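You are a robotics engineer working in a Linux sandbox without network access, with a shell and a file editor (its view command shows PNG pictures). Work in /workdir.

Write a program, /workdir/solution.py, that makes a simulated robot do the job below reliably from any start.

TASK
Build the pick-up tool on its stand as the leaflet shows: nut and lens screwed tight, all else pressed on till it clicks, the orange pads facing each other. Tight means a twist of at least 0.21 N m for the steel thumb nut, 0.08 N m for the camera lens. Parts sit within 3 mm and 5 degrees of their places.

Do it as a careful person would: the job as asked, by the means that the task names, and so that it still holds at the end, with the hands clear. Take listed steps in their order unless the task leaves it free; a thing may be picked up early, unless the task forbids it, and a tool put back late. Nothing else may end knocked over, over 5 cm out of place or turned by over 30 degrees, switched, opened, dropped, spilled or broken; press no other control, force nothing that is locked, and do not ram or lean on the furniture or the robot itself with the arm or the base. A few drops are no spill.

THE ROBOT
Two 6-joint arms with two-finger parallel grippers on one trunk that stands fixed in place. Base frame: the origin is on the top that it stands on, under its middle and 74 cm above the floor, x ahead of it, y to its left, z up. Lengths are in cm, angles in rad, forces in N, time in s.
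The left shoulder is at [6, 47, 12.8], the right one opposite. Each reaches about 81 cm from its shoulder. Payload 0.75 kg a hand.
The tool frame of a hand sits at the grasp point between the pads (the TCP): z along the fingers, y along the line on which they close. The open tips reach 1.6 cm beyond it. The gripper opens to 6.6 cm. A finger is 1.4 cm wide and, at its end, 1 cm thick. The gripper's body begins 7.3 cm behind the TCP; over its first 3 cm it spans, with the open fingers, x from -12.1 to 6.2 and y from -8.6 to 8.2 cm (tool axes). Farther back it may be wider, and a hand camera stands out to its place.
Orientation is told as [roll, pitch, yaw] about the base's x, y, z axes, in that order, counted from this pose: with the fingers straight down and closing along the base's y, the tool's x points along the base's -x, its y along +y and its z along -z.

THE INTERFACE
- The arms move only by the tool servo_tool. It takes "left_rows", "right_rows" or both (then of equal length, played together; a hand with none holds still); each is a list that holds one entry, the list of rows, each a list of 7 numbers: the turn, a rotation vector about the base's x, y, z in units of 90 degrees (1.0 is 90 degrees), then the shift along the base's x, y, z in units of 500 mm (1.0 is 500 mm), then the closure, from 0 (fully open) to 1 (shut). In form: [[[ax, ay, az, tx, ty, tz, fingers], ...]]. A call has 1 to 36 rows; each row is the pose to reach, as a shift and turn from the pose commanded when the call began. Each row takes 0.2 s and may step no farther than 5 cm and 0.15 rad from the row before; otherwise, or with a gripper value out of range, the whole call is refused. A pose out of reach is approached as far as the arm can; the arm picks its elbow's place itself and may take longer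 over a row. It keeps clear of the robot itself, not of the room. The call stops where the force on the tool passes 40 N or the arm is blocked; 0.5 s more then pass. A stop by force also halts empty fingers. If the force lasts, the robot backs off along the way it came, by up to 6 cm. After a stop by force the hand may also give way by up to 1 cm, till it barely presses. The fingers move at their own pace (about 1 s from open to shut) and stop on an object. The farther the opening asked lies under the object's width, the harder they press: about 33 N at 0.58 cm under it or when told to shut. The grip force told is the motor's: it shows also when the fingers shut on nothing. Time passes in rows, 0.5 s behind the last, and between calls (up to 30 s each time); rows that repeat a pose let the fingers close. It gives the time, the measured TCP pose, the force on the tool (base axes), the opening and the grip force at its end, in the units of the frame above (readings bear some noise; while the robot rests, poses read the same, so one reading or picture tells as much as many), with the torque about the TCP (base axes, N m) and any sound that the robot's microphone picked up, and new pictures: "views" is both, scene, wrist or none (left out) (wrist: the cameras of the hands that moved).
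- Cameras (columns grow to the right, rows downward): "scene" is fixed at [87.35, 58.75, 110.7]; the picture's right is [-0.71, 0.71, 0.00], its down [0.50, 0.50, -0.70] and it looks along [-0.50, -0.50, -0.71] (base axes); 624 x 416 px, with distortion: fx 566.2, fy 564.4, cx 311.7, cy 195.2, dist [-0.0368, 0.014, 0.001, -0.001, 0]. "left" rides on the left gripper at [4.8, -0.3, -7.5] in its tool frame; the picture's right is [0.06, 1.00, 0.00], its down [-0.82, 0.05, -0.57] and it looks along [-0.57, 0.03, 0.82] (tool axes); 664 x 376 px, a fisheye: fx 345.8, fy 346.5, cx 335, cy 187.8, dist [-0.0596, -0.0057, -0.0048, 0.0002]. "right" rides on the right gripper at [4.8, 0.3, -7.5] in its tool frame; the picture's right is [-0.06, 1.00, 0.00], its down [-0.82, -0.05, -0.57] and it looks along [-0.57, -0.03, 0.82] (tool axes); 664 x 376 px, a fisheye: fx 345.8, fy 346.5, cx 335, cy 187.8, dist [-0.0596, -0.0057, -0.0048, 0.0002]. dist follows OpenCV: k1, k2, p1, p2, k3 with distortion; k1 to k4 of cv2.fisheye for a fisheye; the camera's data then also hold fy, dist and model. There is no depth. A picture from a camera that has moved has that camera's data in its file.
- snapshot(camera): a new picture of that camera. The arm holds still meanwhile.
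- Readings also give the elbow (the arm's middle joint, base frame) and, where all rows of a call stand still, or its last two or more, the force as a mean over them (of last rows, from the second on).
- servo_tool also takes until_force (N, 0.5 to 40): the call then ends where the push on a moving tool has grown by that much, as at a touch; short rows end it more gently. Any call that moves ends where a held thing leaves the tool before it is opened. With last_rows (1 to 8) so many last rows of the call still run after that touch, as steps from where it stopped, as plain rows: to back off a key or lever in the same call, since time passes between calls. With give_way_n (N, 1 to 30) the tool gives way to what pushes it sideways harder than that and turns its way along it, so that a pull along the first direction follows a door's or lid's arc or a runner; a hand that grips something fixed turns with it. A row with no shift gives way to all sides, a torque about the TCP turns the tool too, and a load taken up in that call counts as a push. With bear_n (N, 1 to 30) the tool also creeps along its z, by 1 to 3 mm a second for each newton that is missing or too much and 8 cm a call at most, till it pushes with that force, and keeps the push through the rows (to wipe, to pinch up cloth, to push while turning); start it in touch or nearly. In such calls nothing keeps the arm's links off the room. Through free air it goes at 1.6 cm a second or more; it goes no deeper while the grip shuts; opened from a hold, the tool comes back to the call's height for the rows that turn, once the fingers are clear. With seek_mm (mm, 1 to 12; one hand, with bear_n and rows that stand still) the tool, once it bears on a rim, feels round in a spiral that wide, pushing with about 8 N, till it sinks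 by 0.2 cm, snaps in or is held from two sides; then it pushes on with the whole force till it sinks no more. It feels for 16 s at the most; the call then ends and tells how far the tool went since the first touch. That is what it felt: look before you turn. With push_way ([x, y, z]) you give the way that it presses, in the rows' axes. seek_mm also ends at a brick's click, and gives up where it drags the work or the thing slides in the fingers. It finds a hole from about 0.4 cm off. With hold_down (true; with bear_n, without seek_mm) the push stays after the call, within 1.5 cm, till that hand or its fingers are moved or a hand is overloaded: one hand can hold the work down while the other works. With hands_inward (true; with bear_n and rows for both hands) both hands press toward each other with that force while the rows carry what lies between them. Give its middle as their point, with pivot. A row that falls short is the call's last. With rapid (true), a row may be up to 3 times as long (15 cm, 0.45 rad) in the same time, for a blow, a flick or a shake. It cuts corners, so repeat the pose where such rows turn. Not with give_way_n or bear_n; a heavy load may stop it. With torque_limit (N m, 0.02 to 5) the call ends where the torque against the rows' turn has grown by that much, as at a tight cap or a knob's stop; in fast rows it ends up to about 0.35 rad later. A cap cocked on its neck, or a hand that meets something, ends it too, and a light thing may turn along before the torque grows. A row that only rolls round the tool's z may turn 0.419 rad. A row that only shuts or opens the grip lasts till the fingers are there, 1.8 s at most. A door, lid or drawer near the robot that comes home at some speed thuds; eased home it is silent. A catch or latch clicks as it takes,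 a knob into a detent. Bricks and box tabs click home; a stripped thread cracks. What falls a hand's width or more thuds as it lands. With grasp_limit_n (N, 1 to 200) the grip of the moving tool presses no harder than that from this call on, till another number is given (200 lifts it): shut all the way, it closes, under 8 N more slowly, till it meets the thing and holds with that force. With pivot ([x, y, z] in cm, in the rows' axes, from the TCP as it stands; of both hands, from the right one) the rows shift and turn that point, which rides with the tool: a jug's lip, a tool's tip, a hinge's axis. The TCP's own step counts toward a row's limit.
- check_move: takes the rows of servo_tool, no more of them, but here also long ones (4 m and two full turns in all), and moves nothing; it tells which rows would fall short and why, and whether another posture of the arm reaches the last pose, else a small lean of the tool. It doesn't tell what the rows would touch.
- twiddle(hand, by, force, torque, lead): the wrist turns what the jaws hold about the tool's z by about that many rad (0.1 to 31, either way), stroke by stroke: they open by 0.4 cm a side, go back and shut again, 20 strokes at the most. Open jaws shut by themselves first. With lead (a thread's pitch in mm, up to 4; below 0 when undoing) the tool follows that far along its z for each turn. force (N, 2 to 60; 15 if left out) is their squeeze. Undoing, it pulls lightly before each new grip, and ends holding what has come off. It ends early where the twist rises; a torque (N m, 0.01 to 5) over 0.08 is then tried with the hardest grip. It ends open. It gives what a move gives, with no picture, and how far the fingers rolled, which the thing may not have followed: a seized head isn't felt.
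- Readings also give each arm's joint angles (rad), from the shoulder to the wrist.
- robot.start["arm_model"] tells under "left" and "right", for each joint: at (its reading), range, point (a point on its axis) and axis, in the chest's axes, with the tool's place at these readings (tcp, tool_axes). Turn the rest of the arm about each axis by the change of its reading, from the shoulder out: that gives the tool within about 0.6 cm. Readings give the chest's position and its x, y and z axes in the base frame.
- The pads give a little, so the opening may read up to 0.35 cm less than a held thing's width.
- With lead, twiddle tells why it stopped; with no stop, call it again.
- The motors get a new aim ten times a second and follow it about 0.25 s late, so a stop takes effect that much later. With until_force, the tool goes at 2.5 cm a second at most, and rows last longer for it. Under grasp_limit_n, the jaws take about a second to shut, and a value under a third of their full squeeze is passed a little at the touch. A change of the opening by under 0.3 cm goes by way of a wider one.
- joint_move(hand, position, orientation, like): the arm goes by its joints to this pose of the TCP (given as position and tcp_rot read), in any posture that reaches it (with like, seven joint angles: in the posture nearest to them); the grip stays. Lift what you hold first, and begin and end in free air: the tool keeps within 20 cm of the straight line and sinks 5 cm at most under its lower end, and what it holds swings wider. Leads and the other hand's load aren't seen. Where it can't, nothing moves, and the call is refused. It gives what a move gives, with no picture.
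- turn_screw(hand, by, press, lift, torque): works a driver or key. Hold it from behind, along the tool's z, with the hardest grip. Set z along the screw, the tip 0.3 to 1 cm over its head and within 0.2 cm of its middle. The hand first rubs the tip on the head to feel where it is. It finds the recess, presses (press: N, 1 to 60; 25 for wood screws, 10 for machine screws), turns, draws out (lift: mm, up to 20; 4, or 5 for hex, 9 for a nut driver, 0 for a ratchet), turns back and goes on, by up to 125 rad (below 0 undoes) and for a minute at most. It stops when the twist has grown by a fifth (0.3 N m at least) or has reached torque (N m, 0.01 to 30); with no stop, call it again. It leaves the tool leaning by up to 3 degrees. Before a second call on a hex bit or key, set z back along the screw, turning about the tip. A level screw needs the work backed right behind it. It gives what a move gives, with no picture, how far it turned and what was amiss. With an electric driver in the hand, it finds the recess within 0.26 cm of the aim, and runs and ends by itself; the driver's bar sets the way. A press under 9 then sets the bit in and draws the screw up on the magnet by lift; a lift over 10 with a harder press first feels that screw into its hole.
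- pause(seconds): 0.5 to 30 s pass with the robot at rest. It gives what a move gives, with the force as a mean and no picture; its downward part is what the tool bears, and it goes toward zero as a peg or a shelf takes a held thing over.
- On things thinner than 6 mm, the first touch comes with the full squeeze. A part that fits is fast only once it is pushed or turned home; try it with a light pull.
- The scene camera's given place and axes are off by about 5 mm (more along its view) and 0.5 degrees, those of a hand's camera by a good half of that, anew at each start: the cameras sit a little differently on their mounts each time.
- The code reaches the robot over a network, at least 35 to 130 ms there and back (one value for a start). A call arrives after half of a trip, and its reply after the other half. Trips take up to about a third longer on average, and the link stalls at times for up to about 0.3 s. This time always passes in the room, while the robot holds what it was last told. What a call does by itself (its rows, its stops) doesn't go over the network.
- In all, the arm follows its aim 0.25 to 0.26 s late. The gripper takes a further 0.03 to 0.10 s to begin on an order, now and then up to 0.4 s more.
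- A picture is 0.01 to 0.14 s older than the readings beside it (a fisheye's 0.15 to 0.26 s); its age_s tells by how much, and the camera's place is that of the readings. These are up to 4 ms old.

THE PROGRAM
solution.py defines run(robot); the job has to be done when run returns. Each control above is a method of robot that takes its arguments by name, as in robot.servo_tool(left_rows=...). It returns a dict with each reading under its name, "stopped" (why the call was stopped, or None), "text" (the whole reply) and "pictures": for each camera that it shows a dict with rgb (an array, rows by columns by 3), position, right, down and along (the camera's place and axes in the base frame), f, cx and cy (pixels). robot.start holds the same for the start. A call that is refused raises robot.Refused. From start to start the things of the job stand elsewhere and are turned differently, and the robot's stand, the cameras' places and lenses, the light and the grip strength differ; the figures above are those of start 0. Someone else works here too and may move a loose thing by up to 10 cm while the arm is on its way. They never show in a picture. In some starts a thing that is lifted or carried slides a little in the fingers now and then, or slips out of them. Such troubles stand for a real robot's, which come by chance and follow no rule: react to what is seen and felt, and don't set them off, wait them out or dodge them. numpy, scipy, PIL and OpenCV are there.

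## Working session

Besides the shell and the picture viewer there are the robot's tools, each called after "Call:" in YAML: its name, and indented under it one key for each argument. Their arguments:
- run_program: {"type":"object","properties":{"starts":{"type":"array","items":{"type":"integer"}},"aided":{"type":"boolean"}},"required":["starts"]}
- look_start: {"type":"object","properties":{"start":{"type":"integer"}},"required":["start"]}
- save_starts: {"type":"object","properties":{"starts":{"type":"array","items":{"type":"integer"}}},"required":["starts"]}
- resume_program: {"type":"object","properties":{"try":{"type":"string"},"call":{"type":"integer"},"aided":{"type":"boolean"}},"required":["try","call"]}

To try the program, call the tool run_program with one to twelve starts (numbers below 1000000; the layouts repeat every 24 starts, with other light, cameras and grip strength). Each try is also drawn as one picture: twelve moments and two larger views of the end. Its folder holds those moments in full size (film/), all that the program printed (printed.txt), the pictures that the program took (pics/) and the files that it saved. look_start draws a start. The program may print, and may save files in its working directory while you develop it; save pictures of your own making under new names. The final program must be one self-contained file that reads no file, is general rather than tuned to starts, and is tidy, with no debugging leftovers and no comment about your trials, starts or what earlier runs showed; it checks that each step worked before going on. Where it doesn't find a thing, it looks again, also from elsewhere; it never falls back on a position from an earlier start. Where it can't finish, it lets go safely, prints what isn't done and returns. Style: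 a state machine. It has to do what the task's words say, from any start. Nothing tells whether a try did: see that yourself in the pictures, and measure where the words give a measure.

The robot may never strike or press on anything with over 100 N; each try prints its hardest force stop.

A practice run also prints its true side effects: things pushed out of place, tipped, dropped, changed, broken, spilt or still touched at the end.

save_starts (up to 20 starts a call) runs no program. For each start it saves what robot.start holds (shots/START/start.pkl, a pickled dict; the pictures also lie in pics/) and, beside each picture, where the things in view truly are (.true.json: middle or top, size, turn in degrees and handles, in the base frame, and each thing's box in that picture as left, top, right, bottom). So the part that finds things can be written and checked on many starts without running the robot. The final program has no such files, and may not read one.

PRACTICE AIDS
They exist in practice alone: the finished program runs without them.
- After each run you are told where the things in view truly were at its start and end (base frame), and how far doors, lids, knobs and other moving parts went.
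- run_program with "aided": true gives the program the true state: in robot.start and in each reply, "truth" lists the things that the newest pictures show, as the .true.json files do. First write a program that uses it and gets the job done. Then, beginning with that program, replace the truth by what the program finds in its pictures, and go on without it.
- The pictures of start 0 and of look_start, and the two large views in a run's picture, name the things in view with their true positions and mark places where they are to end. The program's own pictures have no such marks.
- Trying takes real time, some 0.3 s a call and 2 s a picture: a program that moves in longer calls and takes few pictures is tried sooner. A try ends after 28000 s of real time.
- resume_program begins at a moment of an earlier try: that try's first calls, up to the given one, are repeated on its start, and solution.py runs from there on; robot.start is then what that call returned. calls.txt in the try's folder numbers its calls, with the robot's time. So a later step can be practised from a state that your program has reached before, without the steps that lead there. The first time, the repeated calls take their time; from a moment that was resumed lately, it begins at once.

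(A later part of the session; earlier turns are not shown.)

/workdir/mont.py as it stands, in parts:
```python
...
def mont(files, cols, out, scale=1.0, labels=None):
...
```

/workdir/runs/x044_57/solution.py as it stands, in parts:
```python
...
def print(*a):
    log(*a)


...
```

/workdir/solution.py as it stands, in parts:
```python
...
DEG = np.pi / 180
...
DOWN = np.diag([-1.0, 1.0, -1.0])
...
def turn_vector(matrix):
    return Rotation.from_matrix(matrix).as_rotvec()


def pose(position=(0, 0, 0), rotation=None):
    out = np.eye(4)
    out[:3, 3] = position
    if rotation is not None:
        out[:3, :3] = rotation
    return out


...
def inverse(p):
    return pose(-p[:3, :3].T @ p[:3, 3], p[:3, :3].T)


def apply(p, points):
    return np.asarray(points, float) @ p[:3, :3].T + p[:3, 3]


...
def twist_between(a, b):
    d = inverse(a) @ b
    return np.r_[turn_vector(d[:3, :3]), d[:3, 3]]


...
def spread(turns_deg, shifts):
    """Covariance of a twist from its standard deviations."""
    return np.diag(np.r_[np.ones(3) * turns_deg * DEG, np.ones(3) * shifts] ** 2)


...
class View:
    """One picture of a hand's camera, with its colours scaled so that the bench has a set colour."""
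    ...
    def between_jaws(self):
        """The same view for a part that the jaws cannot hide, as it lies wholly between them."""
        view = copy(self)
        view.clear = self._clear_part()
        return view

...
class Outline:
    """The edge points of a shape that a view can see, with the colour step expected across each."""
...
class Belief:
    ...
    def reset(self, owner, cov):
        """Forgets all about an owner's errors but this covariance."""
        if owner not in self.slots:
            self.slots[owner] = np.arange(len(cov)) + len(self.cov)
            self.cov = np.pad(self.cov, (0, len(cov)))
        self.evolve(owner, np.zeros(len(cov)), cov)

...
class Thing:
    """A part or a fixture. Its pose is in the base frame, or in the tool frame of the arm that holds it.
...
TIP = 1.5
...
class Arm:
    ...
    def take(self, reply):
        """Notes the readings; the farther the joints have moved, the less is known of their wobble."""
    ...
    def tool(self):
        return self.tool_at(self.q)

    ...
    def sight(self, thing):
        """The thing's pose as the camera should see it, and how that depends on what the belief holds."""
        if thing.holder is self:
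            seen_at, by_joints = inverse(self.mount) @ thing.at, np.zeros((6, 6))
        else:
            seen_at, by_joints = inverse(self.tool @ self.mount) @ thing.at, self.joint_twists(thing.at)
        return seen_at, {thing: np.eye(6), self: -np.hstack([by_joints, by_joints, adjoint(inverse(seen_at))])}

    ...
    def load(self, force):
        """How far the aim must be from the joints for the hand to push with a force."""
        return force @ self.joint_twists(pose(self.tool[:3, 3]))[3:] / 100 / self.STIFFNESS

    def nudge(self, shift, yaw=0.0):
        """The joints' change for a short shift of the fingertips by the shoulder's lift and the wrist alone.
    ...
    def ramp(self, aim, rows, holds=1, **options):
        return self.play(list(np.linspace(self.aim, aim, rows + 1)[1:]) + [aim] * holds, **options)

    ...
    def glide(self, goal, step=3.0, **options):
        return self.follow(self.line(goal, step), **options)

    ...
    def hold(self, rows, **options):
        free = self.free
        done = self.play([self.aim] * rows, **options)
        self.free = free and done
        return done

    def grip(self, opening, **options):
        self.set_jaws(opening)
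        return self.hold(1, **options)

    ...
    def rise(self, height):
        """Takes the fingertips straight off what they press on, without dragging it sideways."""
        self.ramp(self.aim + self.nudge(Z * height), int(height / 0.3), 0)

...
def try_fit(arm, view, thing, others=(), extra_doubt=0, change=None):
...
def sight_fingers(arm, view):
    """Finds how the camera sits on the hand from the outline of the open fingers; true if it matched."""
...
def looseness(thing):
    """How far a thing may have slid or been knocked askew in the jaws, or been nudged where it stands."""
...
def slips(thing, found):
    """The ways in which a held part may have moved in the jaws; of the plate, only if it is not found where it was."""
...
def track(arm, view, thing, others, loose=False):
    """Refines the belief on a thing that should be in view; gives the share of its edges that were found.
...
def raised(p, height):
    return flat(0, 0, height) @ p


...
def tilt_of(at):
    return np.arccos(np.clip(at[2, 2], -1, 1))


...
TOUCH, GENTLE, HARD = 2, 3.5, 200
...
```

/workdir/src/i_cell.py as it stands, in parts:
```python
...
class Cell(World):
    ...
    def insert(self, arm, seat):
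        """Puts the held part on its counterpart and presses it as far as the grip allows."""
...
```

View /workdir/v/m.png

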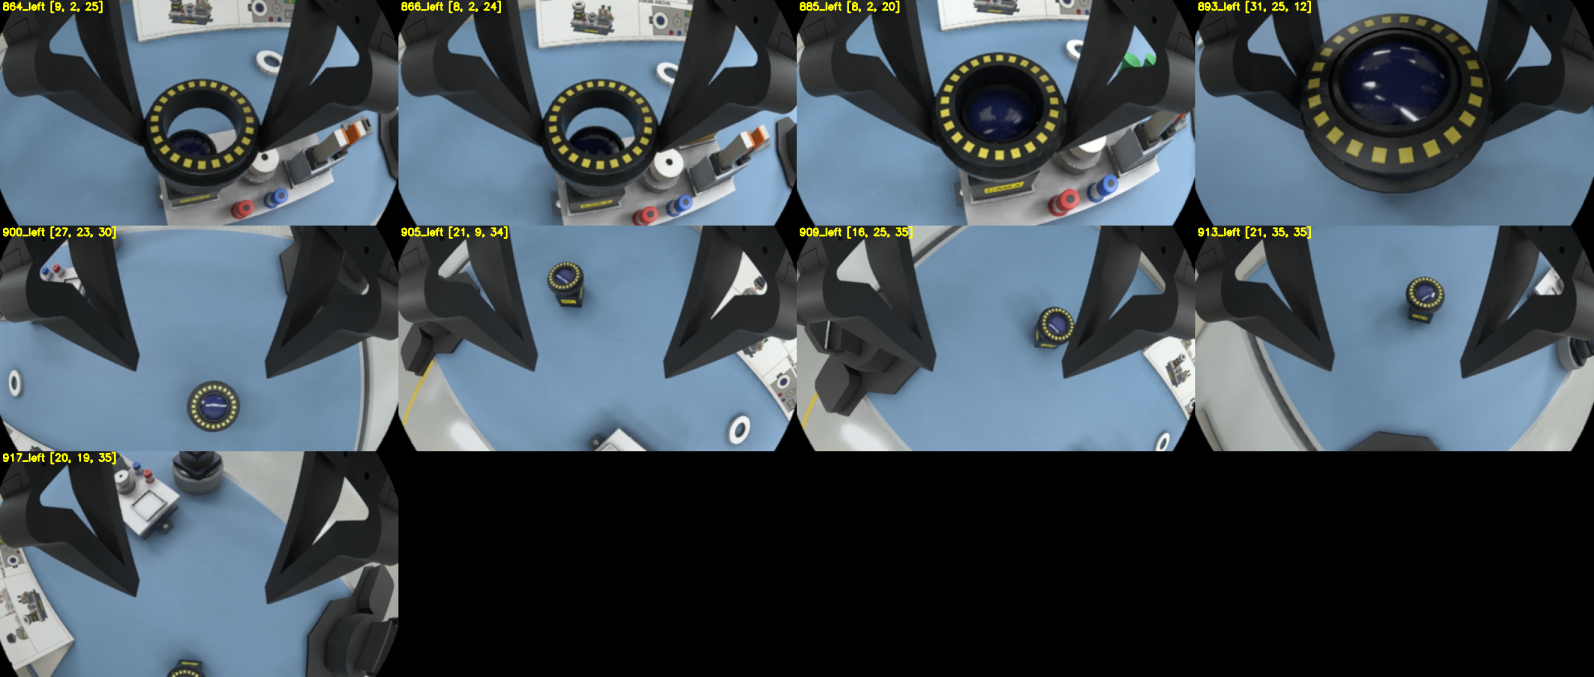

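```bash
cd /workdir && cat dev/cq.py; sed -n 60,137p src/g_measure.py; cat runs/053_start252/pics/885_left.json; grep -n '"ring light"\|"lens"\|"camera"' src/b_models.py
```

```text
# cq.py RUN n...: montage of a clean run's pictures
import sys,glob,json,cv2,numpy as np
sys.path.insert(0,'/workdir'); from mont import mont
run=sys.argv[1]; fs=[glob.glob(f'/workdir/runs/{run}/pics/{int(n):03d}_*.png')[0] for n in sys.argv[2:]]
mont([np.ascontiguousarray(cv2.imread(f)[::-1,::-1]) for f in fs],4,'/workdir/v/m.png',.6,sys.argv[2:])
        normals = unit(arm.lens.project(apply(seen_at, points + 0.01 * along)) - pixels)[:, ::-1] * (1, -1)
        offsets = np.arange(-reach, reach + 0.1, 0.25)
        at = pixels[:, None] + normals[:, None] * offsets[:, None]
        step = sample(dark, at - 0.7 * normals[:, None]) - sample(dark, at + 0.7 * normals[:, None])
        miss, sharp = offsets[step.argmax(1)], step.max(1) > 7
        jacobian = np.einsum("nk,nkj->nj", normals, pixel_jacobian(arm.lens, seen_at, points))
        scaled = jacobian.T * sharp / (1 + (miss / (0.4 * reach)) ** 2)
        information = scaled @ jacobian
        seen_at = moved(seen_at, np.linalg.solve(information + prior, scaled @ miss + prior @ twist_between(seen_at, guess)))
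    if np.mean(sharp & (np.abs(miss) < 0.8)) < 0.8:
        return False
    information = np.linalg.solve(np.eye(6) + information @ spread(0.6, 0.04), information)
    arm.belief.learn(jacobians, information, information @ twist_between(guess, seen_at))
    return True


GOOD_FIT, HELD_FIT = 0.45, 0.33


def resting_doubt(at, tilt, yaw, shift, height):
    """The covariance of a thing's pose from its standard deviations about and along the base's axes."""
    carry = adjoint(pose((0, 0, 0), at[:3, :3].T))
    return carry @ spread([tilt, tilt, yaw], [shift, shift, height]) @ carry.T


GRASPED = spread([0.7, 1, 1], [0.06, 0.04, 0.06])


def looseness(thing):
    """How far a thing may have slid or been knocked askew in the jaws, or been nudged where it stands."""
    if thing.holder is None:
        return resting_doubt(thing.at, *((4, 2, 0.15, 0.25) if thing.base else (0.3, 4, 0.3, 0.03)))
    if not thing.knocked:
        return resting_doubt(thing.holder.tool @ thing.at, 1, 1, 0.04, 0.4)
    carry = adjoint(inverse(thing.at))
    return carry @ spread([1, 7, 2], [0.35, 0.04, 0.35]) @ carry.T


def slips(thing, found):
    """The ways in which a held part may have moved in the jaws; of the plate, only if it is not found where it was."""
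    if not thing.knocked:
        return [pose(-slide * thing.holder.tool[2, :3]) for slide in spaced(0.4, 1.6, 0.4)]
    if thing.kind == "plate":
        ways = () if found else product((-0.6, 0, 0.6, 1.2), range(-24, 25, 12), range(-24, 25, 8))
    else:
        ways = product(spaced(-1.6, 1.2, 0.4), (0, -8, 8), [0])
    return [pose(Z * slide, turn((0, pitch * DEG, spin * DEG))) for slide, pitch, spin in ways]


def track(arm, view, thing, others, loose=False):
    """Refines the belief on a thing that should be in view; gives the share of its edges that were found.

    A held part that is not found where it may have slid to is taken to have been knocked.
    """
    good, margin = (HELD_FIT, 0.02 if thing.knocked else 0.08) if thing.holder else (GOOD_FIT, 0.04)
    view = view.between_jaws() if thing.holder and thing.kind != "plate" else view
    fit = try_fit(arm, view, thing, others)

    def worth(other):
        """A fit counts for less if it shows fewer edges than the plain one, or is turned far."""
        turned = np.linalg.norm(twist_between(fit.guess, other.seen_at)[:3])
        return other.support * min(1, (other.count + 1) / (fit.count + 1)) - 0.25 * turned * (thing.kind != "plate")

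    if loose or thing.holder:
        doubt = looseness(thing)
        wide = try_fit(arm, view, thing, others, doubt)
        changes = slips(thing, max(fit.support, wide.support) > good + 0.05) if thing.holder else []
        doubt = doubt * (3 if changes and thing.knocked else 1)
        wide = max([wide] + [try_fit(arm, view, thing, others, doubt, change) for change in changes], key=worth)
        if thing.holder and not thing.knocked and max(fit.support, wide.support) < GOOD_FIT:
            thing.knocked = True
            return track(arm, view, thing, others)
        if worth(wide) > worth(fit) + margin and wide.support > good + 0.02:
            arm.belief.evolve(thing, np.ones(6), doubt)
            fit = wide
    if fit.support > good and fit.count > 8:
        take_in(arm, thing, fit)
    return fit.support
{"position": [8.26, 1.94, 20.42], "right": [0.2458, 0.9692, 0.0128], "down": [0.7876, -0.2074, 0.5803], "along": [0.565, -0.1326, -0.8143], "f": 345.8, "cx": 335.0, "cy": 187.8, "fy": 346.5, "dist": [-0.0596, -0.0057, -0.0048, 0.0002], "model": "fisheye", "age_s": 0.203}60:    "camera": (box("black", 4, 4, 0, 4.42) + disc("steel", 3.42, 4.42, 5.0, bore=2.58)
63:    "lens": (disc("black", 2.5, 0, 0.83) + disc("black", 3.87, 0.83, 2.09) + disc("black", 3.35, 2.09, 3.3)
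67:    "ring light": (disc("black", 5.78, 0, 0.94, bore=3.5) + disc("black", 5.1, 0.94, 1.6, bore=3.5)
```

```bash
cd /workdir && python3 - <<'EOF'
import cv2,numpy as np,sys,glob
sys.path.insert(0,'/workdir'); from mont import mont
ims=[]
for n in (866,885):
    im=cv2.imread(glob.glob(f'runs/053_start252/pics/{n}_*.png')[0])[::-1,::-1]
    im=np.clip(255*(im[40:376,190:490]/255.)**0.55,0,255).astype(np.uint8)
    ims.append(cv2.resize(im,None,fx=2.6,fy=2.6,interpolation=cv2.INTER_CUBIC))
mont(ims,2,'/workdir/v/m.png',1,['866','885'])
EOF
```

```text
(no output)
```

View /workdir/v/m.png

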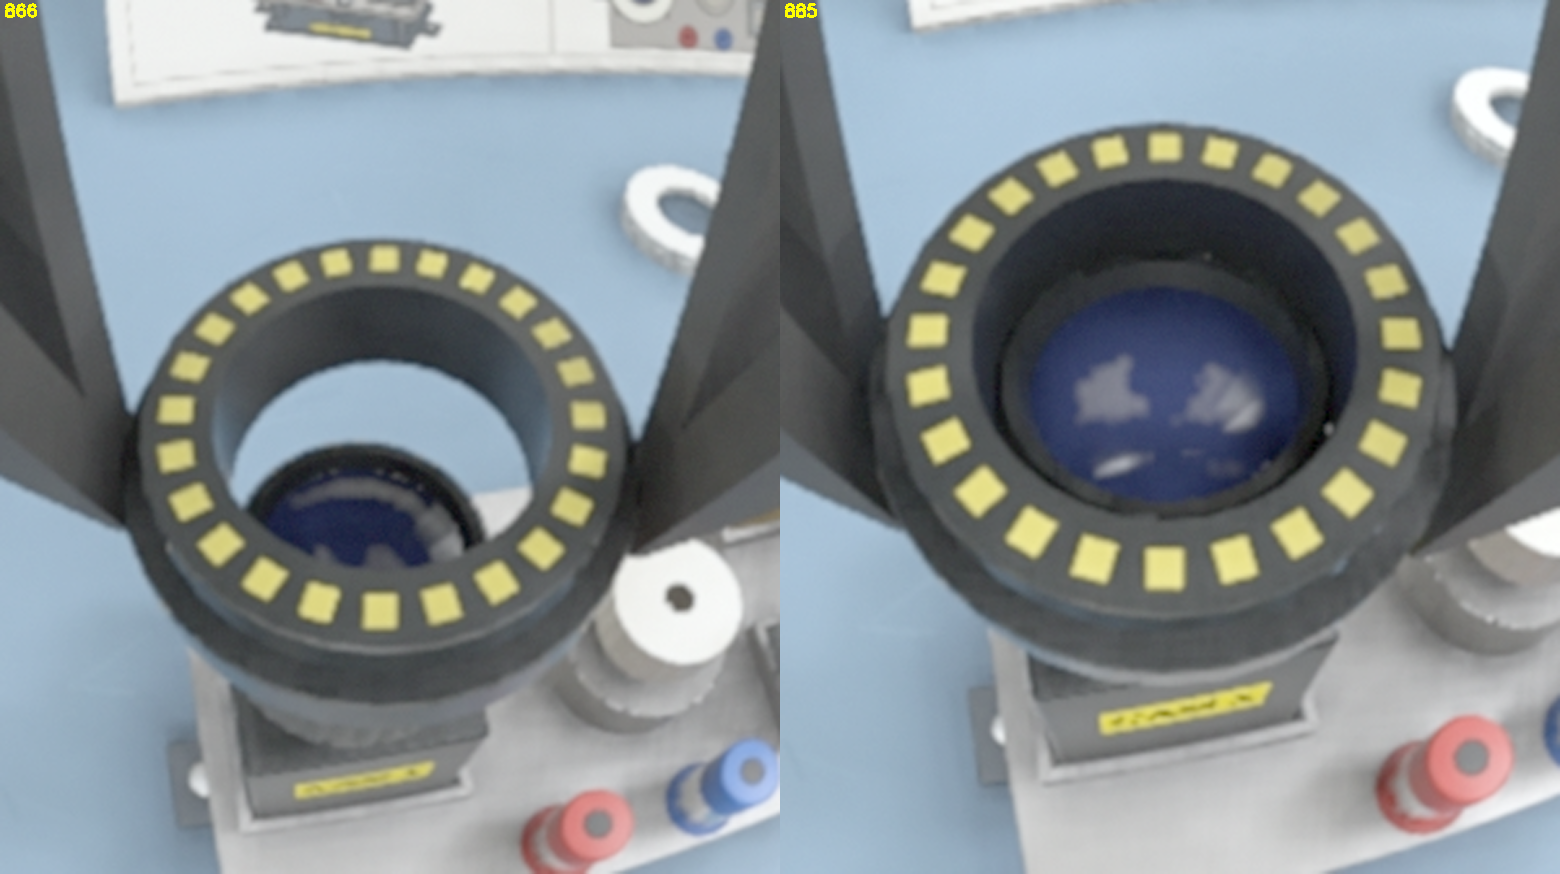

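```bash
cd /workdir && cat dev/lg; sed -n 1,80p dev/dbg.py; cat dev/quiet.py; cat dev/rp.py | head -60; ls runs | tail -40 | tr '\n' ' '
```

```text
#!/bin/bash
# lg RUN LO HI
grep -v " see " /workdir/runs/$1/log.txt | awk -F'[][ ]' -v a=$2 -v b=$3 '$2>=a && $2<=b' | cut -c1-${4:-190}
import os,glob,functools
cv2.setNumThreads(1)
R=None; _print=print
def log(*a): _print(f'[{R.n} {R.last["t"]:.0f}s]',*a,flush=True)
def hy(T): return f"{yaw_of(T@pose((0,0,0),DOWN))/DEG:.0f}/{np.degrees(np.arcsin(np.clip(T[2,0],-1,1))):.0f}"
def desc(p): return f"{p.part.kind} {p.part.at[:2,3].round()} {p.arm.side[0]} c{p.cost:.1f} w{p.width:.2f} {hy(p.part.at@p.grip)}>{hy(p.seat.at()@p.grip)}"+('' if p.seat.base else f' MOVE to {p.seat.place[:3,3]} up{p.seat.place[2,2]:.1f}')
def rel(seat,at):
    d=inverse(seat.at())@at; return np.r_[d[:3,3]*10,np.degrees([np.arctan2(d[0,2],d[2,2]),np.arctan2(d[1,2],d[2,2]),yaw_of(d)])].round(1)
def hook(cls,name):
    def deco(after):
        f=getattr(cls,name)
        @functools.wraps(f)
        def g(s,*a,**k):
            r=f(s,*a,**k); after(r,s,*a,**k); return r
        setattr(cls,name,g)
    return deco
_obs=World.observe
def observe(s,a,loose=()):
    was=a.held.at if a.held else None
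    r=_obs(s,a,loose)
    log(' see',' '.join(f'{t.kind[:4]}:{t.support*100:.0f}' for t in s.things if t.support), f'SLID {(a.held.at-was)[:3,3]*10} {twist_between(was,a.held.at)[:3]/DEG}' if a.held and np.linalg.norm((a.held.at-was)[:3,3])>.15 else '')
    return r
World.observe=observe
@hook(World,'merit')
def _(r,s,shot,t): log(' merit',t.kind,round(r,2))
@hook(World,'prune')
def _(r,s): log('SURVEY missing',s.missing())
def gs(r): return ' '.join(f"{k[:4]}{m:.2f}({at[0,3]:.0f},{at[1,3]:.0f},{at[2,3]:.1f},t{tilt_of(at)/DEG:.0f})" for m,k,at in sorted(r,key=lambda g:-g[0])[:6])
_distinct=distinct
def distinct(g,least):
    r=_distinct(g,least)
    if least!=SURE and g: log(' hints' if least==0 else f' inspected>{least:.2f}',gs(r if least==0 else list({(x[1],round(tilt_of(x[2]))):x for x in sorted(g,key=lambda x:x[0])}.values())))
    return r
TR=[]
_miss=Arm.miss
def trace(name):
    f=getattr(Arm,name)
    def g(s,*a,**k):
        goal=a[0]; tr=[]; ramp=s.ramp
        def ramp2(*aa,**kk):
            r=ramp(*aa,**kk); tr.append(-_miss(s,goal)*10); return r
        tr.append(-_miss(s,goal)*10); s.ramp=ramp2; sn=s.snaps
        try: r=f(s,*a,**k)
        finally: del s.ramp
        s.last_sink=tr[-1]
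        if name=='press' or s.held or not r or len(a)>1:
            log(f' {name}',r if name=='sink' else a[1],'SNAP' if s.snaps>sn else '',' '.join('%.1f/%.0f'%(t[2],np.hypot(*t[:2])*10) for t in tr),'xy',tr[-1][:2].round(1))
        return r
    setattr(Arm,name,g)
for _n in ('sink','press'): trace(_n)
@hook(Cell,'insert')
def _(r,s,a,seat): log(' inserted',r,rel(seat,a.tool@a.held.at),'grip',a.reply[a.side+'_grasp_force'])
@hook(Cell,'stroke')
def _(r,s,a,angle,rows,sq,tw): log(f' stroke {r[0]:.2f}/{angle:.2f} {r[1]} sq{sq} tw{tw} at',a.last_sink.round(1))
@hook(Cell,'stroke_range')
def _(r,s,a,part): log(' range',np.round(r,2),'at',round(a.q[5],2))
@hook(Arm,'reset_aim')
def _(r,s): log(' reset_aim')
@hook(Cell,'sits')
def _(r,s,a,part,seat,h,least): s.last_sit=rel(seat,part.at)
@hook(Job,'check')
def _(r,s):
    p=s.plan; tr=[t for t in truth_list(R.truth or []) if KIND[t['name']]==p.part.kind]
    t=min(tr,key=lambda t:np.hypot(*(p.part.at[:2,3]-t['centre'][:2])),default=None)
    log('CHECK',p.part.kind,r.name,f'sup{p.part.support:.2f}',s.cell.last_sit,'' if t is None else f"true {t['centre'][:2]} z{t['foot_top_z'][0]} yaw{t['yaw']} tilt{t['tilt']}")
_reseat=Cell.reseat
def reseat(s,p,q):
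    log('RESEAT',q,desc(p).split(' MOVE')[0]); r=_reseat(s,p,q); log(' reseated',r); return r
Cell.reseat=reseat
_choose=Job.choose
def choose(s):
    register(); r=s.cell.robot
    for o in s.cell.arms+[s.cell]: o.robot=None
    pickle.dump(s,open(f'state{R.nread}.pkl','wb'))
    for o in s.cell.arms+[s.cell]: o.robot=r
    n=R.nread; t0=time.time(); st=_choose(s); log(f'== state{n} real {time.time()-R.t0:.0f}s',desc(s.plan) if st is State.PICK else st.name,f'({time.time()-t0:.0f}s)'); return st
Job.choose=choose
class TooLong(BaseException): pass
def run(robot):
    global R
_out=open('log.txt','w')
def log(*a):
    s=' '.join(map(str,(f'[{R.n} {R.last["t"]:.0f}s]',*a))); _out.write(s+'\n'); _out.flush()
    if str(a[0]).startswith(('Trouble','Not','No ','The ','END')): _print(s)
# replay: runs the real Job code from a saved state on the recorded replies
if 'Job' not in globals(): exec(open('/workdir/dev/load.py').read())
cv2.setNumThreads(1)
class Done(BaseException): pass
class Rep:
    class Refused(Exception): pass
    def __init__(s,C,n,end): s.C={c[0]:c for c in C}; s.n=n; s.end=end; s.truth=None; s.start=C[0][3]
    def __getattr__(s,name):
        def call(**kw):
            n=s.n+1
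            if name=='check_move':
                if n in s.C and s.C[n][1]==name: s.n=n; return s.C[n][3]
                return {'text':'every row is in reach'}
            while n<=s.end and (n not in s.C or s.C[n][1]=='check_move'): n+=1
            if n>s.end or s.C[n][1]!=name: raise Done(f'{n} {name} vs {s.C.get(n,(0,0))[1]}')
            s.n=n; r=s.C[n][3]
            if r.get('pictures'): s.rgb=list(r['pictures'].values())[0]['rgb']; s.truth=r.get('truth')
            return r
        return call
_look=Arm.look
def look(a):
    v=_look(a); v.rgb=a.robot.rgb; v.n=a.robot.n; return v
Arm.look=look
def states(run): return sorted(int(f.split('state')[-1][:-4]) for f in glob.glob(f'/workdir/runs/{run}/state*.pkl'))
def play(run,end,C=None,frm=None):
    n=max(k for k in states(run) if k<(frm or end)); j=job_of(run,n); R=Rep(C or calls(run),n,end)
    while R.C.get(R.n+1,(0,0))[1]=='check_move': R.n+=1
    for o in j.cell.arms+[j.cell]: o.robot=R
    j.cell.allowed=lambda *a:True
    try: j.run(State.CHOOSE)
    except Done as e: j.why=str(e)
    return j,R
050_start209 050_start210 050_start211 051_start213 051_start215 051_start216 051_start217 051_start220 051_start227 051_start229 051_start230 051_start231 051_start235 051_start236 051_start238 052_start240 052_start241 052_start242 052_start243 052_start244 052_start245 052_start246 052_start247 052_start248 052_start249 052_start250 052_start251 053_start252 053_start253 053_start254 053_start255 053_start256 053_start257 053_start258 053_start259 053_start260 053_start261 053_start262 053_start263 x044_57 
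```

```bash
cd /workdir && sed -n 1,58p src/g_measure.py; sed -n 1,193p src/c_view.py
```

```text
# ----------------------------------------------------------------------------------------
# Measuring with a hand's camera
# ----------------------------------------------------------------------------------------


def model_doubt(shape, seen_at):
    """What a fit may be off by however many edge points agree."""
    middle = pose((shape.low + shape.high) / 2)
    ray = inverse(seen_at @ middle)[:3, 3]
    distance, ray = np.linalg.norm(ray), unit(ray)
    pixel = distance / 346
    share = (0.3 * pixel + 0.008) / (shape.high - shape.low).max()
    shifts = np.eye(3) * (0.25 * pixel + 0.005) ** 2 + np.outer(ray, ray) * (distance * share) ** 2
    return adjoint(middle) @ block_diag(np.eye(3) * (1.5 * share) ** 2, shifts) @ adjoint(middle).T


def in_view(view, shape, seen_at):
    """The share of a shape's bounding box that the picture shows."""
    grid = np.stack(np.meshgrid(*np.linspace(shape.low, shape.high, 4).T), -1).reshape(-1, 3)
    return sample(view.clear, view.lens.project(apply(seen_at, grid)), cv2.INTER_NEAREST).mean()


def hiders_of(arm, thing, others):
    return [(other.shape, arm.sight(other)[0]) for other in others if other is not thing]


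def try_fit(arm, view, thing, others=(), extra_doubt=0, change=None):
    guess, jacobians = arm.sight(thing)
    doubt = arm.belief.doubt(jacobians) + model_doubt(thing.shape, guess) + extra_doubt
    by_twist = pixel_jacobian(arm.lens, guess, np.array([(thing.shape.low + thing.shape.high) / 2]))[0]
    reach = 3 * np.sqrt(np.linalg.eigvalsh(by_twist @ doubt @ by_twist.T)[-1]) * (change is None or thing.kind == "plate")
    start = None if change is None else inverse(arm.mount) @ change @ thing.at
    return Fit(view, thing.shape, guess, doubt, min(reach, 45) * (reach > 4), hiders_of(arm, thing, others),
               thing.holder is None and thing.base is None, start, (arm.tool @ arm.mount @ guess)[2, :3])


def take_in(arm, thing, fit):
    guess, jacobians = arm.sight(thing)
    soften = np.linalg.inv(np.eye(6) + fit.information @ model_doubt(thing.shape, guess))
    pull = fit.information @ twist_between(guess, fit.seen_at) + fit.pull
    arm.belief.learn(jacobians, soften @ fit.information, soften @ pull)


FINGER_EDGES = np.array([[(0.91, 0, 1.5), (-0.09, 0, 1.5)], [(-0.09, 0, 1.5), (-0.86, 0, -3.0)],
                         [(1.75, 1.08, -2.0), (0.91, 0.06, 1.5)]])


def sight_fingers(arm, view):
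    """Finds how the camera sits on the hand from the outline of the open fingers; true if it matched."""
    ends = np.vstack([FINGER_EDGES + (0, arm.opening / 2, 0), (FINGER_EDGES + (0, arm.opening / 2, 0))[:, ::-1] * (1, -1, 1)])
    share = np.linspace(0.12, 0.88, 14)[:, None, None]
    points = (ends[:, 0] + share * (ends[:, 1] - ends[:, 0])).reshape(-1, 3)
    along = np.tile(ends[:, 1] - ends[:, 0], (len(share), 1))
    dark = cv2.GaussianBlur(np.minimum(view.image.mean(2), 105), (0, 0), 0.6)
    seen_at = guess = inverse(arm.mount)
    jacobians = {arm: np.hstack([np.zeros((6, 12)), -adjoint(arm.mount)])}
    prior = np.linalg.inv(4 * arm.belief.doubt(jacobians))
    for reach in (24, 16, 10, 6, 4, 2, 2):
# ----------------------------------------------------------------------------------------
# Pictures, and fitting a model's edges to them
# ----------------------------------------------------------------------------------------


class Lens:
    """The fisheye model of a hand's camera."""

    def __init__(self, picture):
        self.focal = np.array([picture["f"], picture["fy"]], float)
        self.centre = np.array([picture["cx"], picture["cy"]], float)
        self.dist = np.array(picture["dist"], float)
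        self.height, self.width = picture["rgb"].shape[:2]
        self.angles = np.linspace(0, 1.25, 600)
        self.radii = self._radius(self.angles)
        self.grid = np.dstack(np.meshgrid(np.arange(self.width), np.arange(self.height))).astype(float)
        self.grid_rays = self.rays(self.grid)

    def _radius(self, angle):
        s = angle * angle
        k = self.dist
        return angle * (1 + s * (k[0] + s * (k[1] + s * (k[2] + s * k[3]))))

    def project(self, points):
        r = np.hypot(points[..., 0], points[..., 1]) + 1e-12
        scale = self._radius(np.minimum(np.arctan2(r, points[..., 2]), 1.4)) / r
        return points[..., :2] * scale[..., None] * self.focal + self.centre

    def rays(self, pixels):
        d = (np.asarray(pixels, float) - self.centre) / self.focal
        r = np.hypot(d[..., 0], d[..., 1]) + 1e-12
        angle = np.interp(r, self.radii, self.angles)
        return np.concatenate([d * (np.sin(angle) / r)[..., None], np.cos(angle)[..., None]], -1)


def sample(image, pixels, how=cv2.INTER_LINEAR):
    """The image's values at an array of pixel positions; zero outside it."""
    rows = np.asarray(pixels, np.float32).reshape(-1, 2)
    padded = np.zeros((-(-max(len(rows), 1) // 256) * 256, 2), np.float32)
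    padded[:len(rows)] = rows
    values = cv2.remap(image, padded.reshape(-1, 256, 2), None, how)
    return values.reshape(len(padded), -1)[:len(rows)].reshape(np.shape(pixels)[:-1] + image.shape[2:])


class View:
    """One picture of a hand's camera, with its colours scaled so that the bench has a set colour."""

    FINGER = [[(0.55, -0.03, 1.65), (-0.6, -0.03, 1.65), (0.55, 0.15, 1.65), (-0.9, -0.03, -6.5),
               (0.9, 3.3, -3.8), (0.9, 3.3, -7.0), (1.3, 0.0, -7.0)],
              [(1.3, 0.7, -3.6), (2.0, 0.7, -3.9), (2.9, 0.7, -5.2), (1.3, 3.2, -3.6), (2.0, 2.6, -3.9),
               (2.9, 2.3, -5.2), (2.9, 0.1, -7.4), (2.9, 4.0, -7.4), (0.9, 0.0, -6.0)]]

    def __init__(self, picture, lens, mount, opening):
        self.lens = lens
        self.clear = self._clear_part(mount, opening, (-1, 1))
        rgb = picture["rgb"].astype(np.float32)
        some = rgb[::4, ::4][self.clear[::4, ::4] > 0]
        bluish = some[(some[:, 2] > 1.12 * some[:, 0] + 4) & (some[:, 1] > some[:, 0]) & (some[:, 1] > 70)]
        bench = np.median(bluish if len(bluish) > 200 else some, axis=0)
        self.image = rgb * (TABLE_COLOUR / bench).astype(np.float32)
        smooth = cv2.GaussianBlur(self.image, (0, 0), 0.6)
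        self.slope_x = cv2.Scharr(smooth, cv2.CV_32F, 1, 0, scale=1 / 32)
        self.slope_y = cv2.Scharr(smooth, cv2.CV_32F, 0, 1, scale=1 / 32)

    def between_jaws(self):
        """The same view for a part that the jaws cannot hide, as it lies wholly between them."""
        view = copy(self)
        view.clear = self._clear_part()
        return view

    def _clear_part(self, mount=None, opening=0.0, sides=()):
        """The part of the picture that neither the fingers nor the lens's rim hide."""
        lens = self.lens
        clear = (lens.grid_rays[..., 2] > np.cos(1.03)).astype(np.uint8)
        share = np.linspace(0, 1, 8)[:, None, None, None]
        for side, corners in product(sides, self.FINGER):
            corners = apply(inverse(mount), (np.array(corners) + (0, opening / 2, 0)) * (1, side, 1))
            pixels = lens.project(corners[:, None] * share + corners * (1 - share)).reshape(-1, 2)
            cv2.fillConvexPoly(clear, cv2.convexHull(pixels.round().astype(np.int32)), 0)
        return cv2.erode(clear, np.ones((7, 7), np.uint8), borderValue=0)


class Outline:
    """The edge points of a shape that a view can see, with the colour step expected across each."""

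    def __init__(self, view, shape, seen_at, hiders=(), on_table=False, up=Z):
        lens = view.lens
        back = inverse(seen_at)
        eye = back[:3, 3]
        points, along = shape.edges(eye)
        local = apply(seen_at, points)
        pixels = lens.project(local)
        keep = sample(view.clear, pixels, cv2.INTER_NEAREST) > 0
        points, along, local, pixels = points[keep], along[keep], local[keep], pixels[keep]
        distance = np.linalg.norm(local, axis=1)
        keep = shape.cast(eye, unit(points - eye))[0] > distance - 0.08
        stretch = lens.project(local + 0.01 * along @ seen_at[:3, :3].T) - pixels
        normals = unit(stretch)[:, ::-1] * (1, -1)
        sides, depths, colours = [], [], []
        for side in (-1, 1):
            reach, piece, face, light = shape.shade(eye, lens.rays(pixels + side * 1.2 * normals) @ seen_at[:3, :3], up)
            colours.append(np.where(np.isfinite(reach)[:, None], blend(FACE_COLOURS[shape.material[piece]], light), TABLE_COLOUR))
            sides.append(np.where(np.isfinite(reach), shape.material[piece] * 3 + face, -1))
            depths.append(np.minimum(reach, 1e3))
            for other, other_at in hiders:
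                rays = lens.rays(pixels + side * 3 * normals) @ other_at[:3, :3]
                keep &= other.cast(inverse(other_at)[:3, 3], rays)[0] > distance
        keep &= (sides[0] != sides[1]) | (np.abs(depths[0] - depths[1]) > 1)
        known = (sides[0] // 3 != sides[1] // 3) & (on_table | (np.minimum(*sides) >= 0))
        contrast = (colours[1] - colours[0]) * known[:, None]
        self.contrast = (unit(contrast) * (np.linalg.norm(contrast, axis=1, keepdims=True) > 60))[keep]
        self.weight = np.minimum(np.linalg.norm(stretch, axis=1) * 100 * shape.step / 4, 1)[keep]
        self.points, self.pixels, self.normals = points[keep], pixels[keep], normals[keep]

    def strength(self, view, shifts):
        """How strong a matching edge the picture has at each point, for each shift of the points."""
        at = self.pixels[:, None] + shifts
        slope = (sample(view.slope_x, at) * self.normals[:, :1, None]
                 + sample(view.slope_y, at) * self.normals[:, 1:, None])
        size = np.linalg.norm(slope, axis=2)
        agree = np.einsum("nsc,nc->ns", slope, self.contrast) / (size + 1e-6)
        agree = np.where(self.contrast.any(1)[:, None], np.clip(0.6 + agree, 0.1, 1), 1)
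        return size * agree * (sample(view.clear, at, cv2.INTER_NEAREST) > 0)


def pixel_jacobian(lens, seen_at, points):
    """How the points' pixels move with a twist of the shape."""
    local = apply(seen_at, points)
    pixels = lens.project(local)
    by_shift = np.stack([(lens.project(local + 1e-4 * seen_at[:3, k]) - pixels) / 1e-4 for k in range(3)], 2)
    return np.concatenate([np.cross(points[:, None], by_shift), by_shift], 2)


class Fit:
    """A shape's pose in a camera's frame, refined on the picture's edges from a guess with a covariance."""

    NOISE = 1.2

    def __init__(self, view, shape, guess, doubt, search=0, hiders=(), on_table=False, start=None, up=Z):
        self.view, self.guess, self.prior = view, guess, np.linalg.inv(doubt)
        self.seen_at = guess if start is None else start
        self.information, self.pull, self.support, self.count = np.zeros((6, 6)), np.zeros(6), 0.0, 0.0
        for stage, widths in enumerate([()] * bool(search) + [(4, 3, 2.5, 2), (2, 1.5, 1.2, 1), (1, 0.8, 0.7, 0.7)]):
            self.outline = Outline(view, shape, self.seen_at, hiders, on_table, up)
            if len(self.outline.points) < 8:
                self.support = 0.0
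                return
            if widths:
                self._refine(widths)
            else:
                self._search(search)
        self.doubt = np.linalg.inv(self.prior + self.information)

    def _search(self, reach):
        """Slides the whole outline over the picture and takes the best place."""
        outline = self.outline
        steps = np.arange(-reach, reach + 0.1, 1.5)
        shifts = np.dstack(np.meshgrid(steps, steps)).reshape(-1, 2)
        few = np.linspace(0, len(outline.points) - 1, min(160, len(outline.points))).astype(int)
        for name in ("points", "pixels", "normals", "contrast", "weight"):
            setattr(outline, name, getattr(outline, name)[few])
        strength = outline.strength(self.view, shifts)
        score = outline.weight @ (strength / (strength + 8))
        best = shifts[np.argmax(score * (1 - 0.15 * (shifts ** 2).sum(1) / reach ** 2))]
        jacobian = pixel_jacobian(self.view.lens, self.seen_at, outline.points).reshape(-1, 6) / np.sqrt(len(few))
        wanted = np.tile(best, len(few)) / np.sqrt(len(few))
        step = np.linalg.solve(jacobian.T @ jacobian + self.prior, jacobian.T @ wanted)
        self.seen_at = moved(self.seen_at, step)

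    def _refine(self, widths):
        outline, lens = self.outline, self.view.lens
        offsets = np.arange(-2.5 * widths[0] - 1, 2.5 * widths[0] + 1.1, 0.5)
        profile = outline.strength(self.view, outline.normals[:, None] * offsets[:, None])
        before, here, after = profile[:, :-2], profile[:, 1:-1], profile[:, 2:]
        peak = (here > before) & (here >= after) & (here > 1.5)
        place = offsets[1:-1] + 0.25 * (before - after) / np.minimum(before - 2 * here + after, -1e-6) * peak
        worth = peak * here ** 2 / (here ** 2 + 6.0 ** 2)
        for width in widths:
            jacobian = np.einsum("nk,nkj->nj", outline.normals, pixel_jacobian(lens, self.seen_at, outline.points))
            now = ((lens.project(apply(self.seen_at, outline.points)) - outline.pixels) * outline.normals).sum(1)
            miss = place - now[:, None]
            belief = worth * np.exp(-0.5 * (miss / width) ** 2)
            total = belief.sum(1) + 1e-9
            weight = outline.weight * total / (total + 0.25)
            residual = (belief * miss).sum(1) / total
            scaled = jacobian.T * weight / max(self.NOISE, width) ** 2
            self.information = scaled @ jacobian
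            step = np.linalg.solve(self.information + self.prior,
                                   scaled @ residual + self.prior @ twist_between(self.seen_at, self.guess))
            self.pull = scaled @ residual - self.information @ step
            self.seen_at = moved(self.seen_at, step)
        self.count = outline.weight.sum()
        self.support = outline.weight @ belief.max(1) / self.count
```

```bash
cd /workdir && cat > dev/off.py <<'EOF'
# offline fit of the held ring light in a clean run's pictures
import sys,json,glob,cv2,numpy as np
sys.path.insert(0,'/workdir')
from solution import *
np.set_printoptions(precision=2,suppress=True,linewidth=160)
def pic(run,n):
    f=glob.glob(f'/workdir/runs/{run}/pics/{n:03d}_*.png')[0]; d=json.load(open(f[:-3]+'json')); d['rgb']=cv2.imread(f)[...,::-1].copy(); return d,f.split('_')[-1][:-4]
def reading(d,side,width):
    s=1 if side=='left' else -1
    axes=np.array([[0.06*s,0.998,0],[-0.817,0.049*s,-0.575],[-0.574,0.034*s,0.818]]).T
    mount=pose((4.75,-0.29*s,-7.55),Rotation.from_matrix(axes).as_matrix())
    cam=pose(d['position'],Rotation.from_matrix(np.array([d['right'],d['down'],d['along']]).T).as_matrix()); tool=cam@inverse(mount)
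    return {'pictures':{side:d},side+'_position':tool[:3,3],side+'_tcp_rot':Rotation.from_matrix(tool[:3,:3]@DOWN).as_euler('xyz'),side+'_gripper_width':width}
class Rb: pass
def draw(d,arm,things):
    im=np.clip(255*(d['rgb'][...,::-1]/255.)**0.55,0,255).astype(np.uint8); im=cv2.resize(im,None,fx=2.4,fy=2.4,interpolation=cv2.INTER_CUBIC)
    v=View(d,arm.lens,arm.mount,arm.opening).between_jaws()
    for shape,at,c in things:
        for p in Outline(v,shape,at).pixels: cv2.circle(im,tuple(((p+.5)*2.4).astype(int)),1,c,-1)
    return np.ascontiguousarray(im[::-1,::-1][96:900,456:1176])
if __name__=='__main__':
    run='053_start252'
    d,side=pic(run,866); r=Rb(); r.start=reading(d,side,5.7); b=Belief(); arm=Arm(r,side,b)
    d0,_=pic(run,853); arm.take(reading(d0,side,6.6)); print('fingers',sight_fingers(arm,View(d0,arm.lens,arm.mount,6.6)))
    arm.take(r.start)
    ring=Thing('ring light',inverse(arm.tool)@pose(apply(arm.tool,Z*(TIP+.25)))); ring.holder=arm; arm.held=ring; ring.knocked=False
    b.reset(ring,spread([5,5,8],.3))
    for k in range(3): s=track(arm,View(d,arm.lens,arm.mount,5.7),ring,[]); print('866',s,ring.at[:3,3],tilt_of(arm.tool@ring.at)/DEG)
    i0=draw(d,arm,[(ring.shape,arm.sight(ring)[0],(0,0,255))])
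    was=ring.at.copy(); ring.knocked=True
    d,_=pic(run,885); arm.take(reading(d,side,5.7)); v=View(d,arm.lens,arm.mount,5.7).between_jaws()
    doubt=looseness(ring); out=[]
    for ch in slips(ring,False):
        f=try_fit(arm,v,ring,[],doubt*3,ch); at=arm.mount@f.seen_at; out.append((f.support,f.count,at))
        print(ch[2,3].round(1),(turn_vector(ch[:3,:3])[1]/DEG).round(),f'{f.support:.2f} {f.count:.0f}',at[:3,3]-was[:3,3],twist_between(was,at)[:3]/DEG,round(tilt_of(arm.tool@at)/DEG,1))
    s=track(arm,View(d,arm.lens,arm.mount,5.7),ring,[]); print('885',s,ring.at[:3,3]-was[:3,3],tilt_of(arm.tool@ring.at)/DEG,(arm.tool@ring.at)[:3,3])
    from mont import mont
    mont([i0,draw(d,arm,[(ring.shape,arm.sight(ring)[0],(0,0,255))])],2,'/workdir/v/m.png',1,['866','885'])
EOF
python3 dev/off.py
```

```text
fingers True
866 0.49505872135068335 [ 0.02 -0.    1.69] 3.7962236195933876
866 0.49721782607748166 [ 0.02 -0.01  1.7 ] 3.894448835350321
866 0.49542908160993 [ 0.02 -0.    1.7 ] 3.905357451600121
-1.6 0.0 0.31 397 [-0.15  0.01 -1.5 ] [-1.99 -5.63 -0.11] 5.8
-1.6 -8.0 0.52 387 [-0.17  0.01 -1.48] [-2.65 -8.61 -0.14] 8.8
-1.6 8.0 0.21 402 [ 0.05 -0.   -1.5 ] [ 0.24  1.83 -0.06] 2.0
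-1.2 0.0 0.27 389 [-0.13 -0.01 -1.3 ] [-2.36 -5.68  0.09] 6.0
-1.2 -8.0 0.52 387 [-0.17  0.01 -1.48] [-2.66 -8.61 -0.14] 8.8
-1.2 8.0 0.17 405 [ 0.26 -0.02 -1.35] [ 1.67  6.99 -0.12] 7.3
-0.8 0.0 0.20 402 [-0.09  0.   -0.86] [-0.06 -0.31  0.05] 0.5
-0.8 -8.0 0.23 394 [-0.14 -0.02 -1.16] [-1.92 -4.63 -0.16] 4.8
-0.8 8.0 0.14 402 [-0.01 -0.03 -0.63] [ 0.43  3.45 -0.1 ] 3.6
-0.4 0.0 0.15 400 [-0.26  0.   -0.14] [-0.75 -2.75 -0.05] 2.7
-0.4 -8.0 0.14 376 [-0.4  -0.02 -0.4 ] [ -3.09 -11.43  -0.1 ] 11.7
-0.4 8.0 0.13 412 [ 0.11 -0.03 -0.32] [1.72 7.74 0.07] 8.1
-0.0 0.0 0.11 398 [-0.12  0.06  0.17] [-0.97 -2.    0.55] 2.0
-0.0 -8.0 0.14 352 [-0.24 -0.   -0.24] [ -3.66 -13.56  -0.15] 13.9
-0.0 8.0 0.12 409 [ 0.26 -0.05 -0.06] [ 4.01  6.74 -0.02] 8.1
0.4 0.0 0.14 393 [-0.09 -0.03  0.42] [-1.47 -4.2  -0.23] 4.3
0.4 -8.0 0.13 386 [-0.28  0.02  0.58] [-1.2  -8.43 -0.01] 8.4
0.4 8.0 0.10 412 [ 0.33 -0.    0.28] [ 2.05 11.1   0.02] 11.4
0.8 0.0 0.12 401 [ 0.04 -0.02  0.87] [0.99 2.51 0.11] 2.9
0.8 -8.0 0.10 342 [-0.38  0.02  0.68] [ -2.78 -13.78  -0.06] 13.9
0.8 8.0 0.12 408 [ 0.08 -0.    0.81] [1.55 2.67 0.21] 3.4
1.2 0.0 0.12 395 [-0.11  0.05  1.36] [ 0.25 -2.85  0.11] 2.9
1.2 -8.0 0.13 387 [-0.25 -0.01  1.33] [-1.39 -6.1  -0.02] 6.1
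1.2 8.0 0.12 411 [ 0.32 -0.03  1.2 ] [3.23 9.79 0.35] 10.5
885 0.521028192861763 [-0.17  0.01 -1.48] 8.842971731877796 [13.09  0.81 12.68]
```

View /workdir/v/m.png

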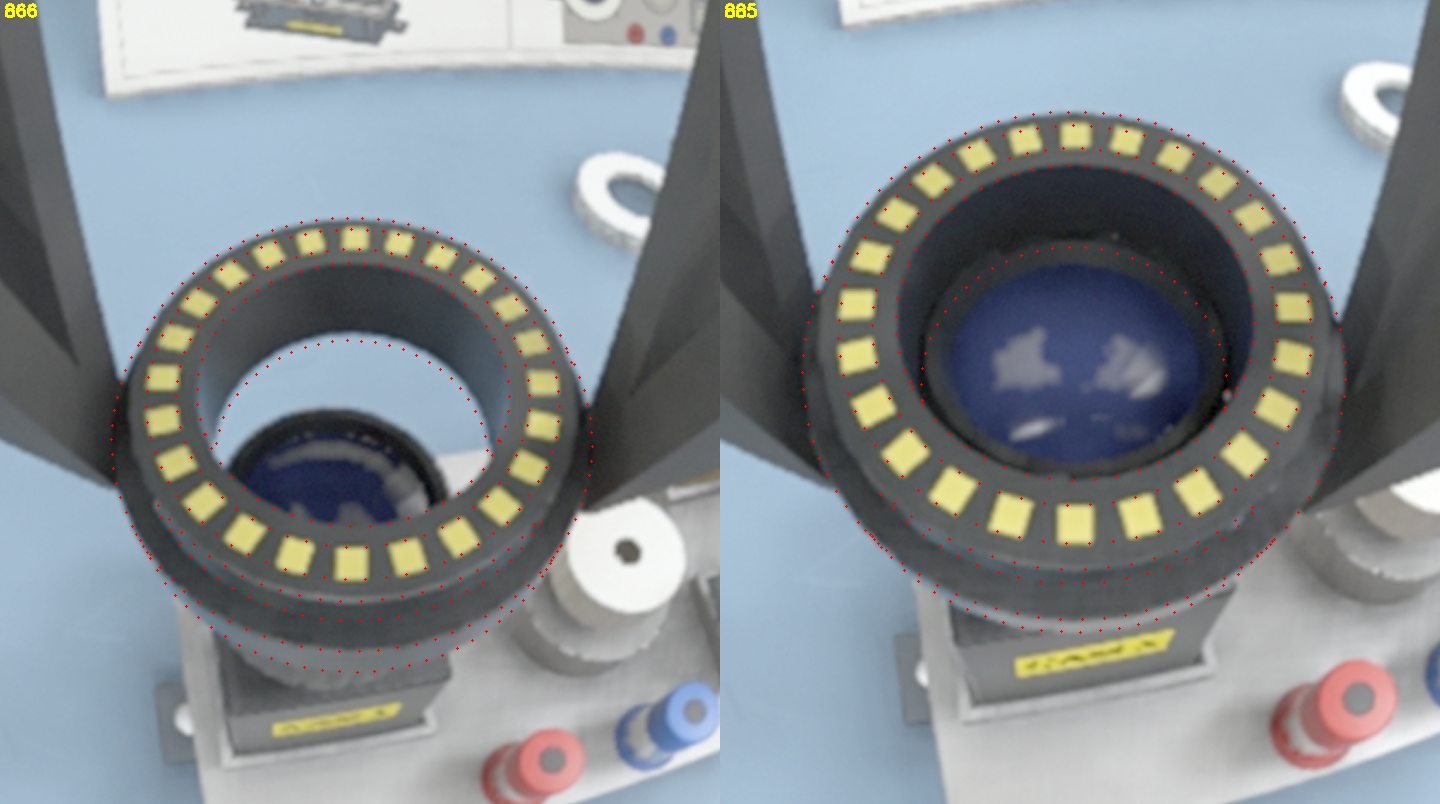

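```bash
cd /workdir && cat build.py && cat > dev/exp.py <<'EOF'
MODE=open('/workdir/dev/mode.txt').read().split()
def run(robot):
    np.set_printoptions(precision=2,suppress=True,linewidth=160)
    arm=Arm(robot,'left',Belief()); arm.aim=arm.q; arm.closure=1.0; arm.free=False
    def show(tag):
        arm.hold(1,views='wrist'); r=arm.reply
        print(tag,'pos',np.array(r['left_position']),'F',np.array(r['left_wrist_force']),'w',r['left_gripper_width'],'snaps',arm.snaps,'pops',arm.pops)
        for t in r.get('truth') or []:
            if any(k in t['name'] for k in ('ring','camera')): print('   ',{k:v for k,v in t.items() if k not in('box','size','handles')})
    show('start')
    for m in MODE:
        k,*v=m.split(':'); v=[float(x) for x in v]
        if k=='hard': arm.grip(0,grasp_limit_n=HARD)
        if k=='rise': arm.rise(v[0])
        if k=='glide': arm.glide(raised(arm.tool,v[0]),0.5,holds=2)
        if k=='open': arm.grip(v[0])
        if k=='nudge': arm.ramp(arm.aim+arm.nudge(np.array(v)),4)
        show(m)
EOF
echo "hard glide:4" > dev/mode.txt; python3 build.py dev/exp.py; tail -5 solution.py
```

```text
#!/usr/bin/env python3
"""build.py [dev files...]: concatenates src (+ dev files) into solution.py"""
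import sys
parts=[open('/workdir/src/'+l.strip()).read().strip('\n') for l in open('/workdir/src/ORDER') if l.strip()]
parts+=[open(f).read().strip('\n') for f in sys.argv[1:]]
s='\n\n\n'.join(parts)+'\n'
compile(s,'solution.py','exec')
open('/workdir/solution.py','w').write(s); print(s.count('\n'),'lines')
2530 lines
        if k=='rise': arm.rise(v[0])
        if k=='glide': arm.glide(raised(arm.tool,v[0]),0.5,holds=2)
        if k=='open': arm.grip(v[0])
        if k=='nudge': arm.ramp(arm.aim+arm.nudge(np.array(v)),4)
        show(m)
```

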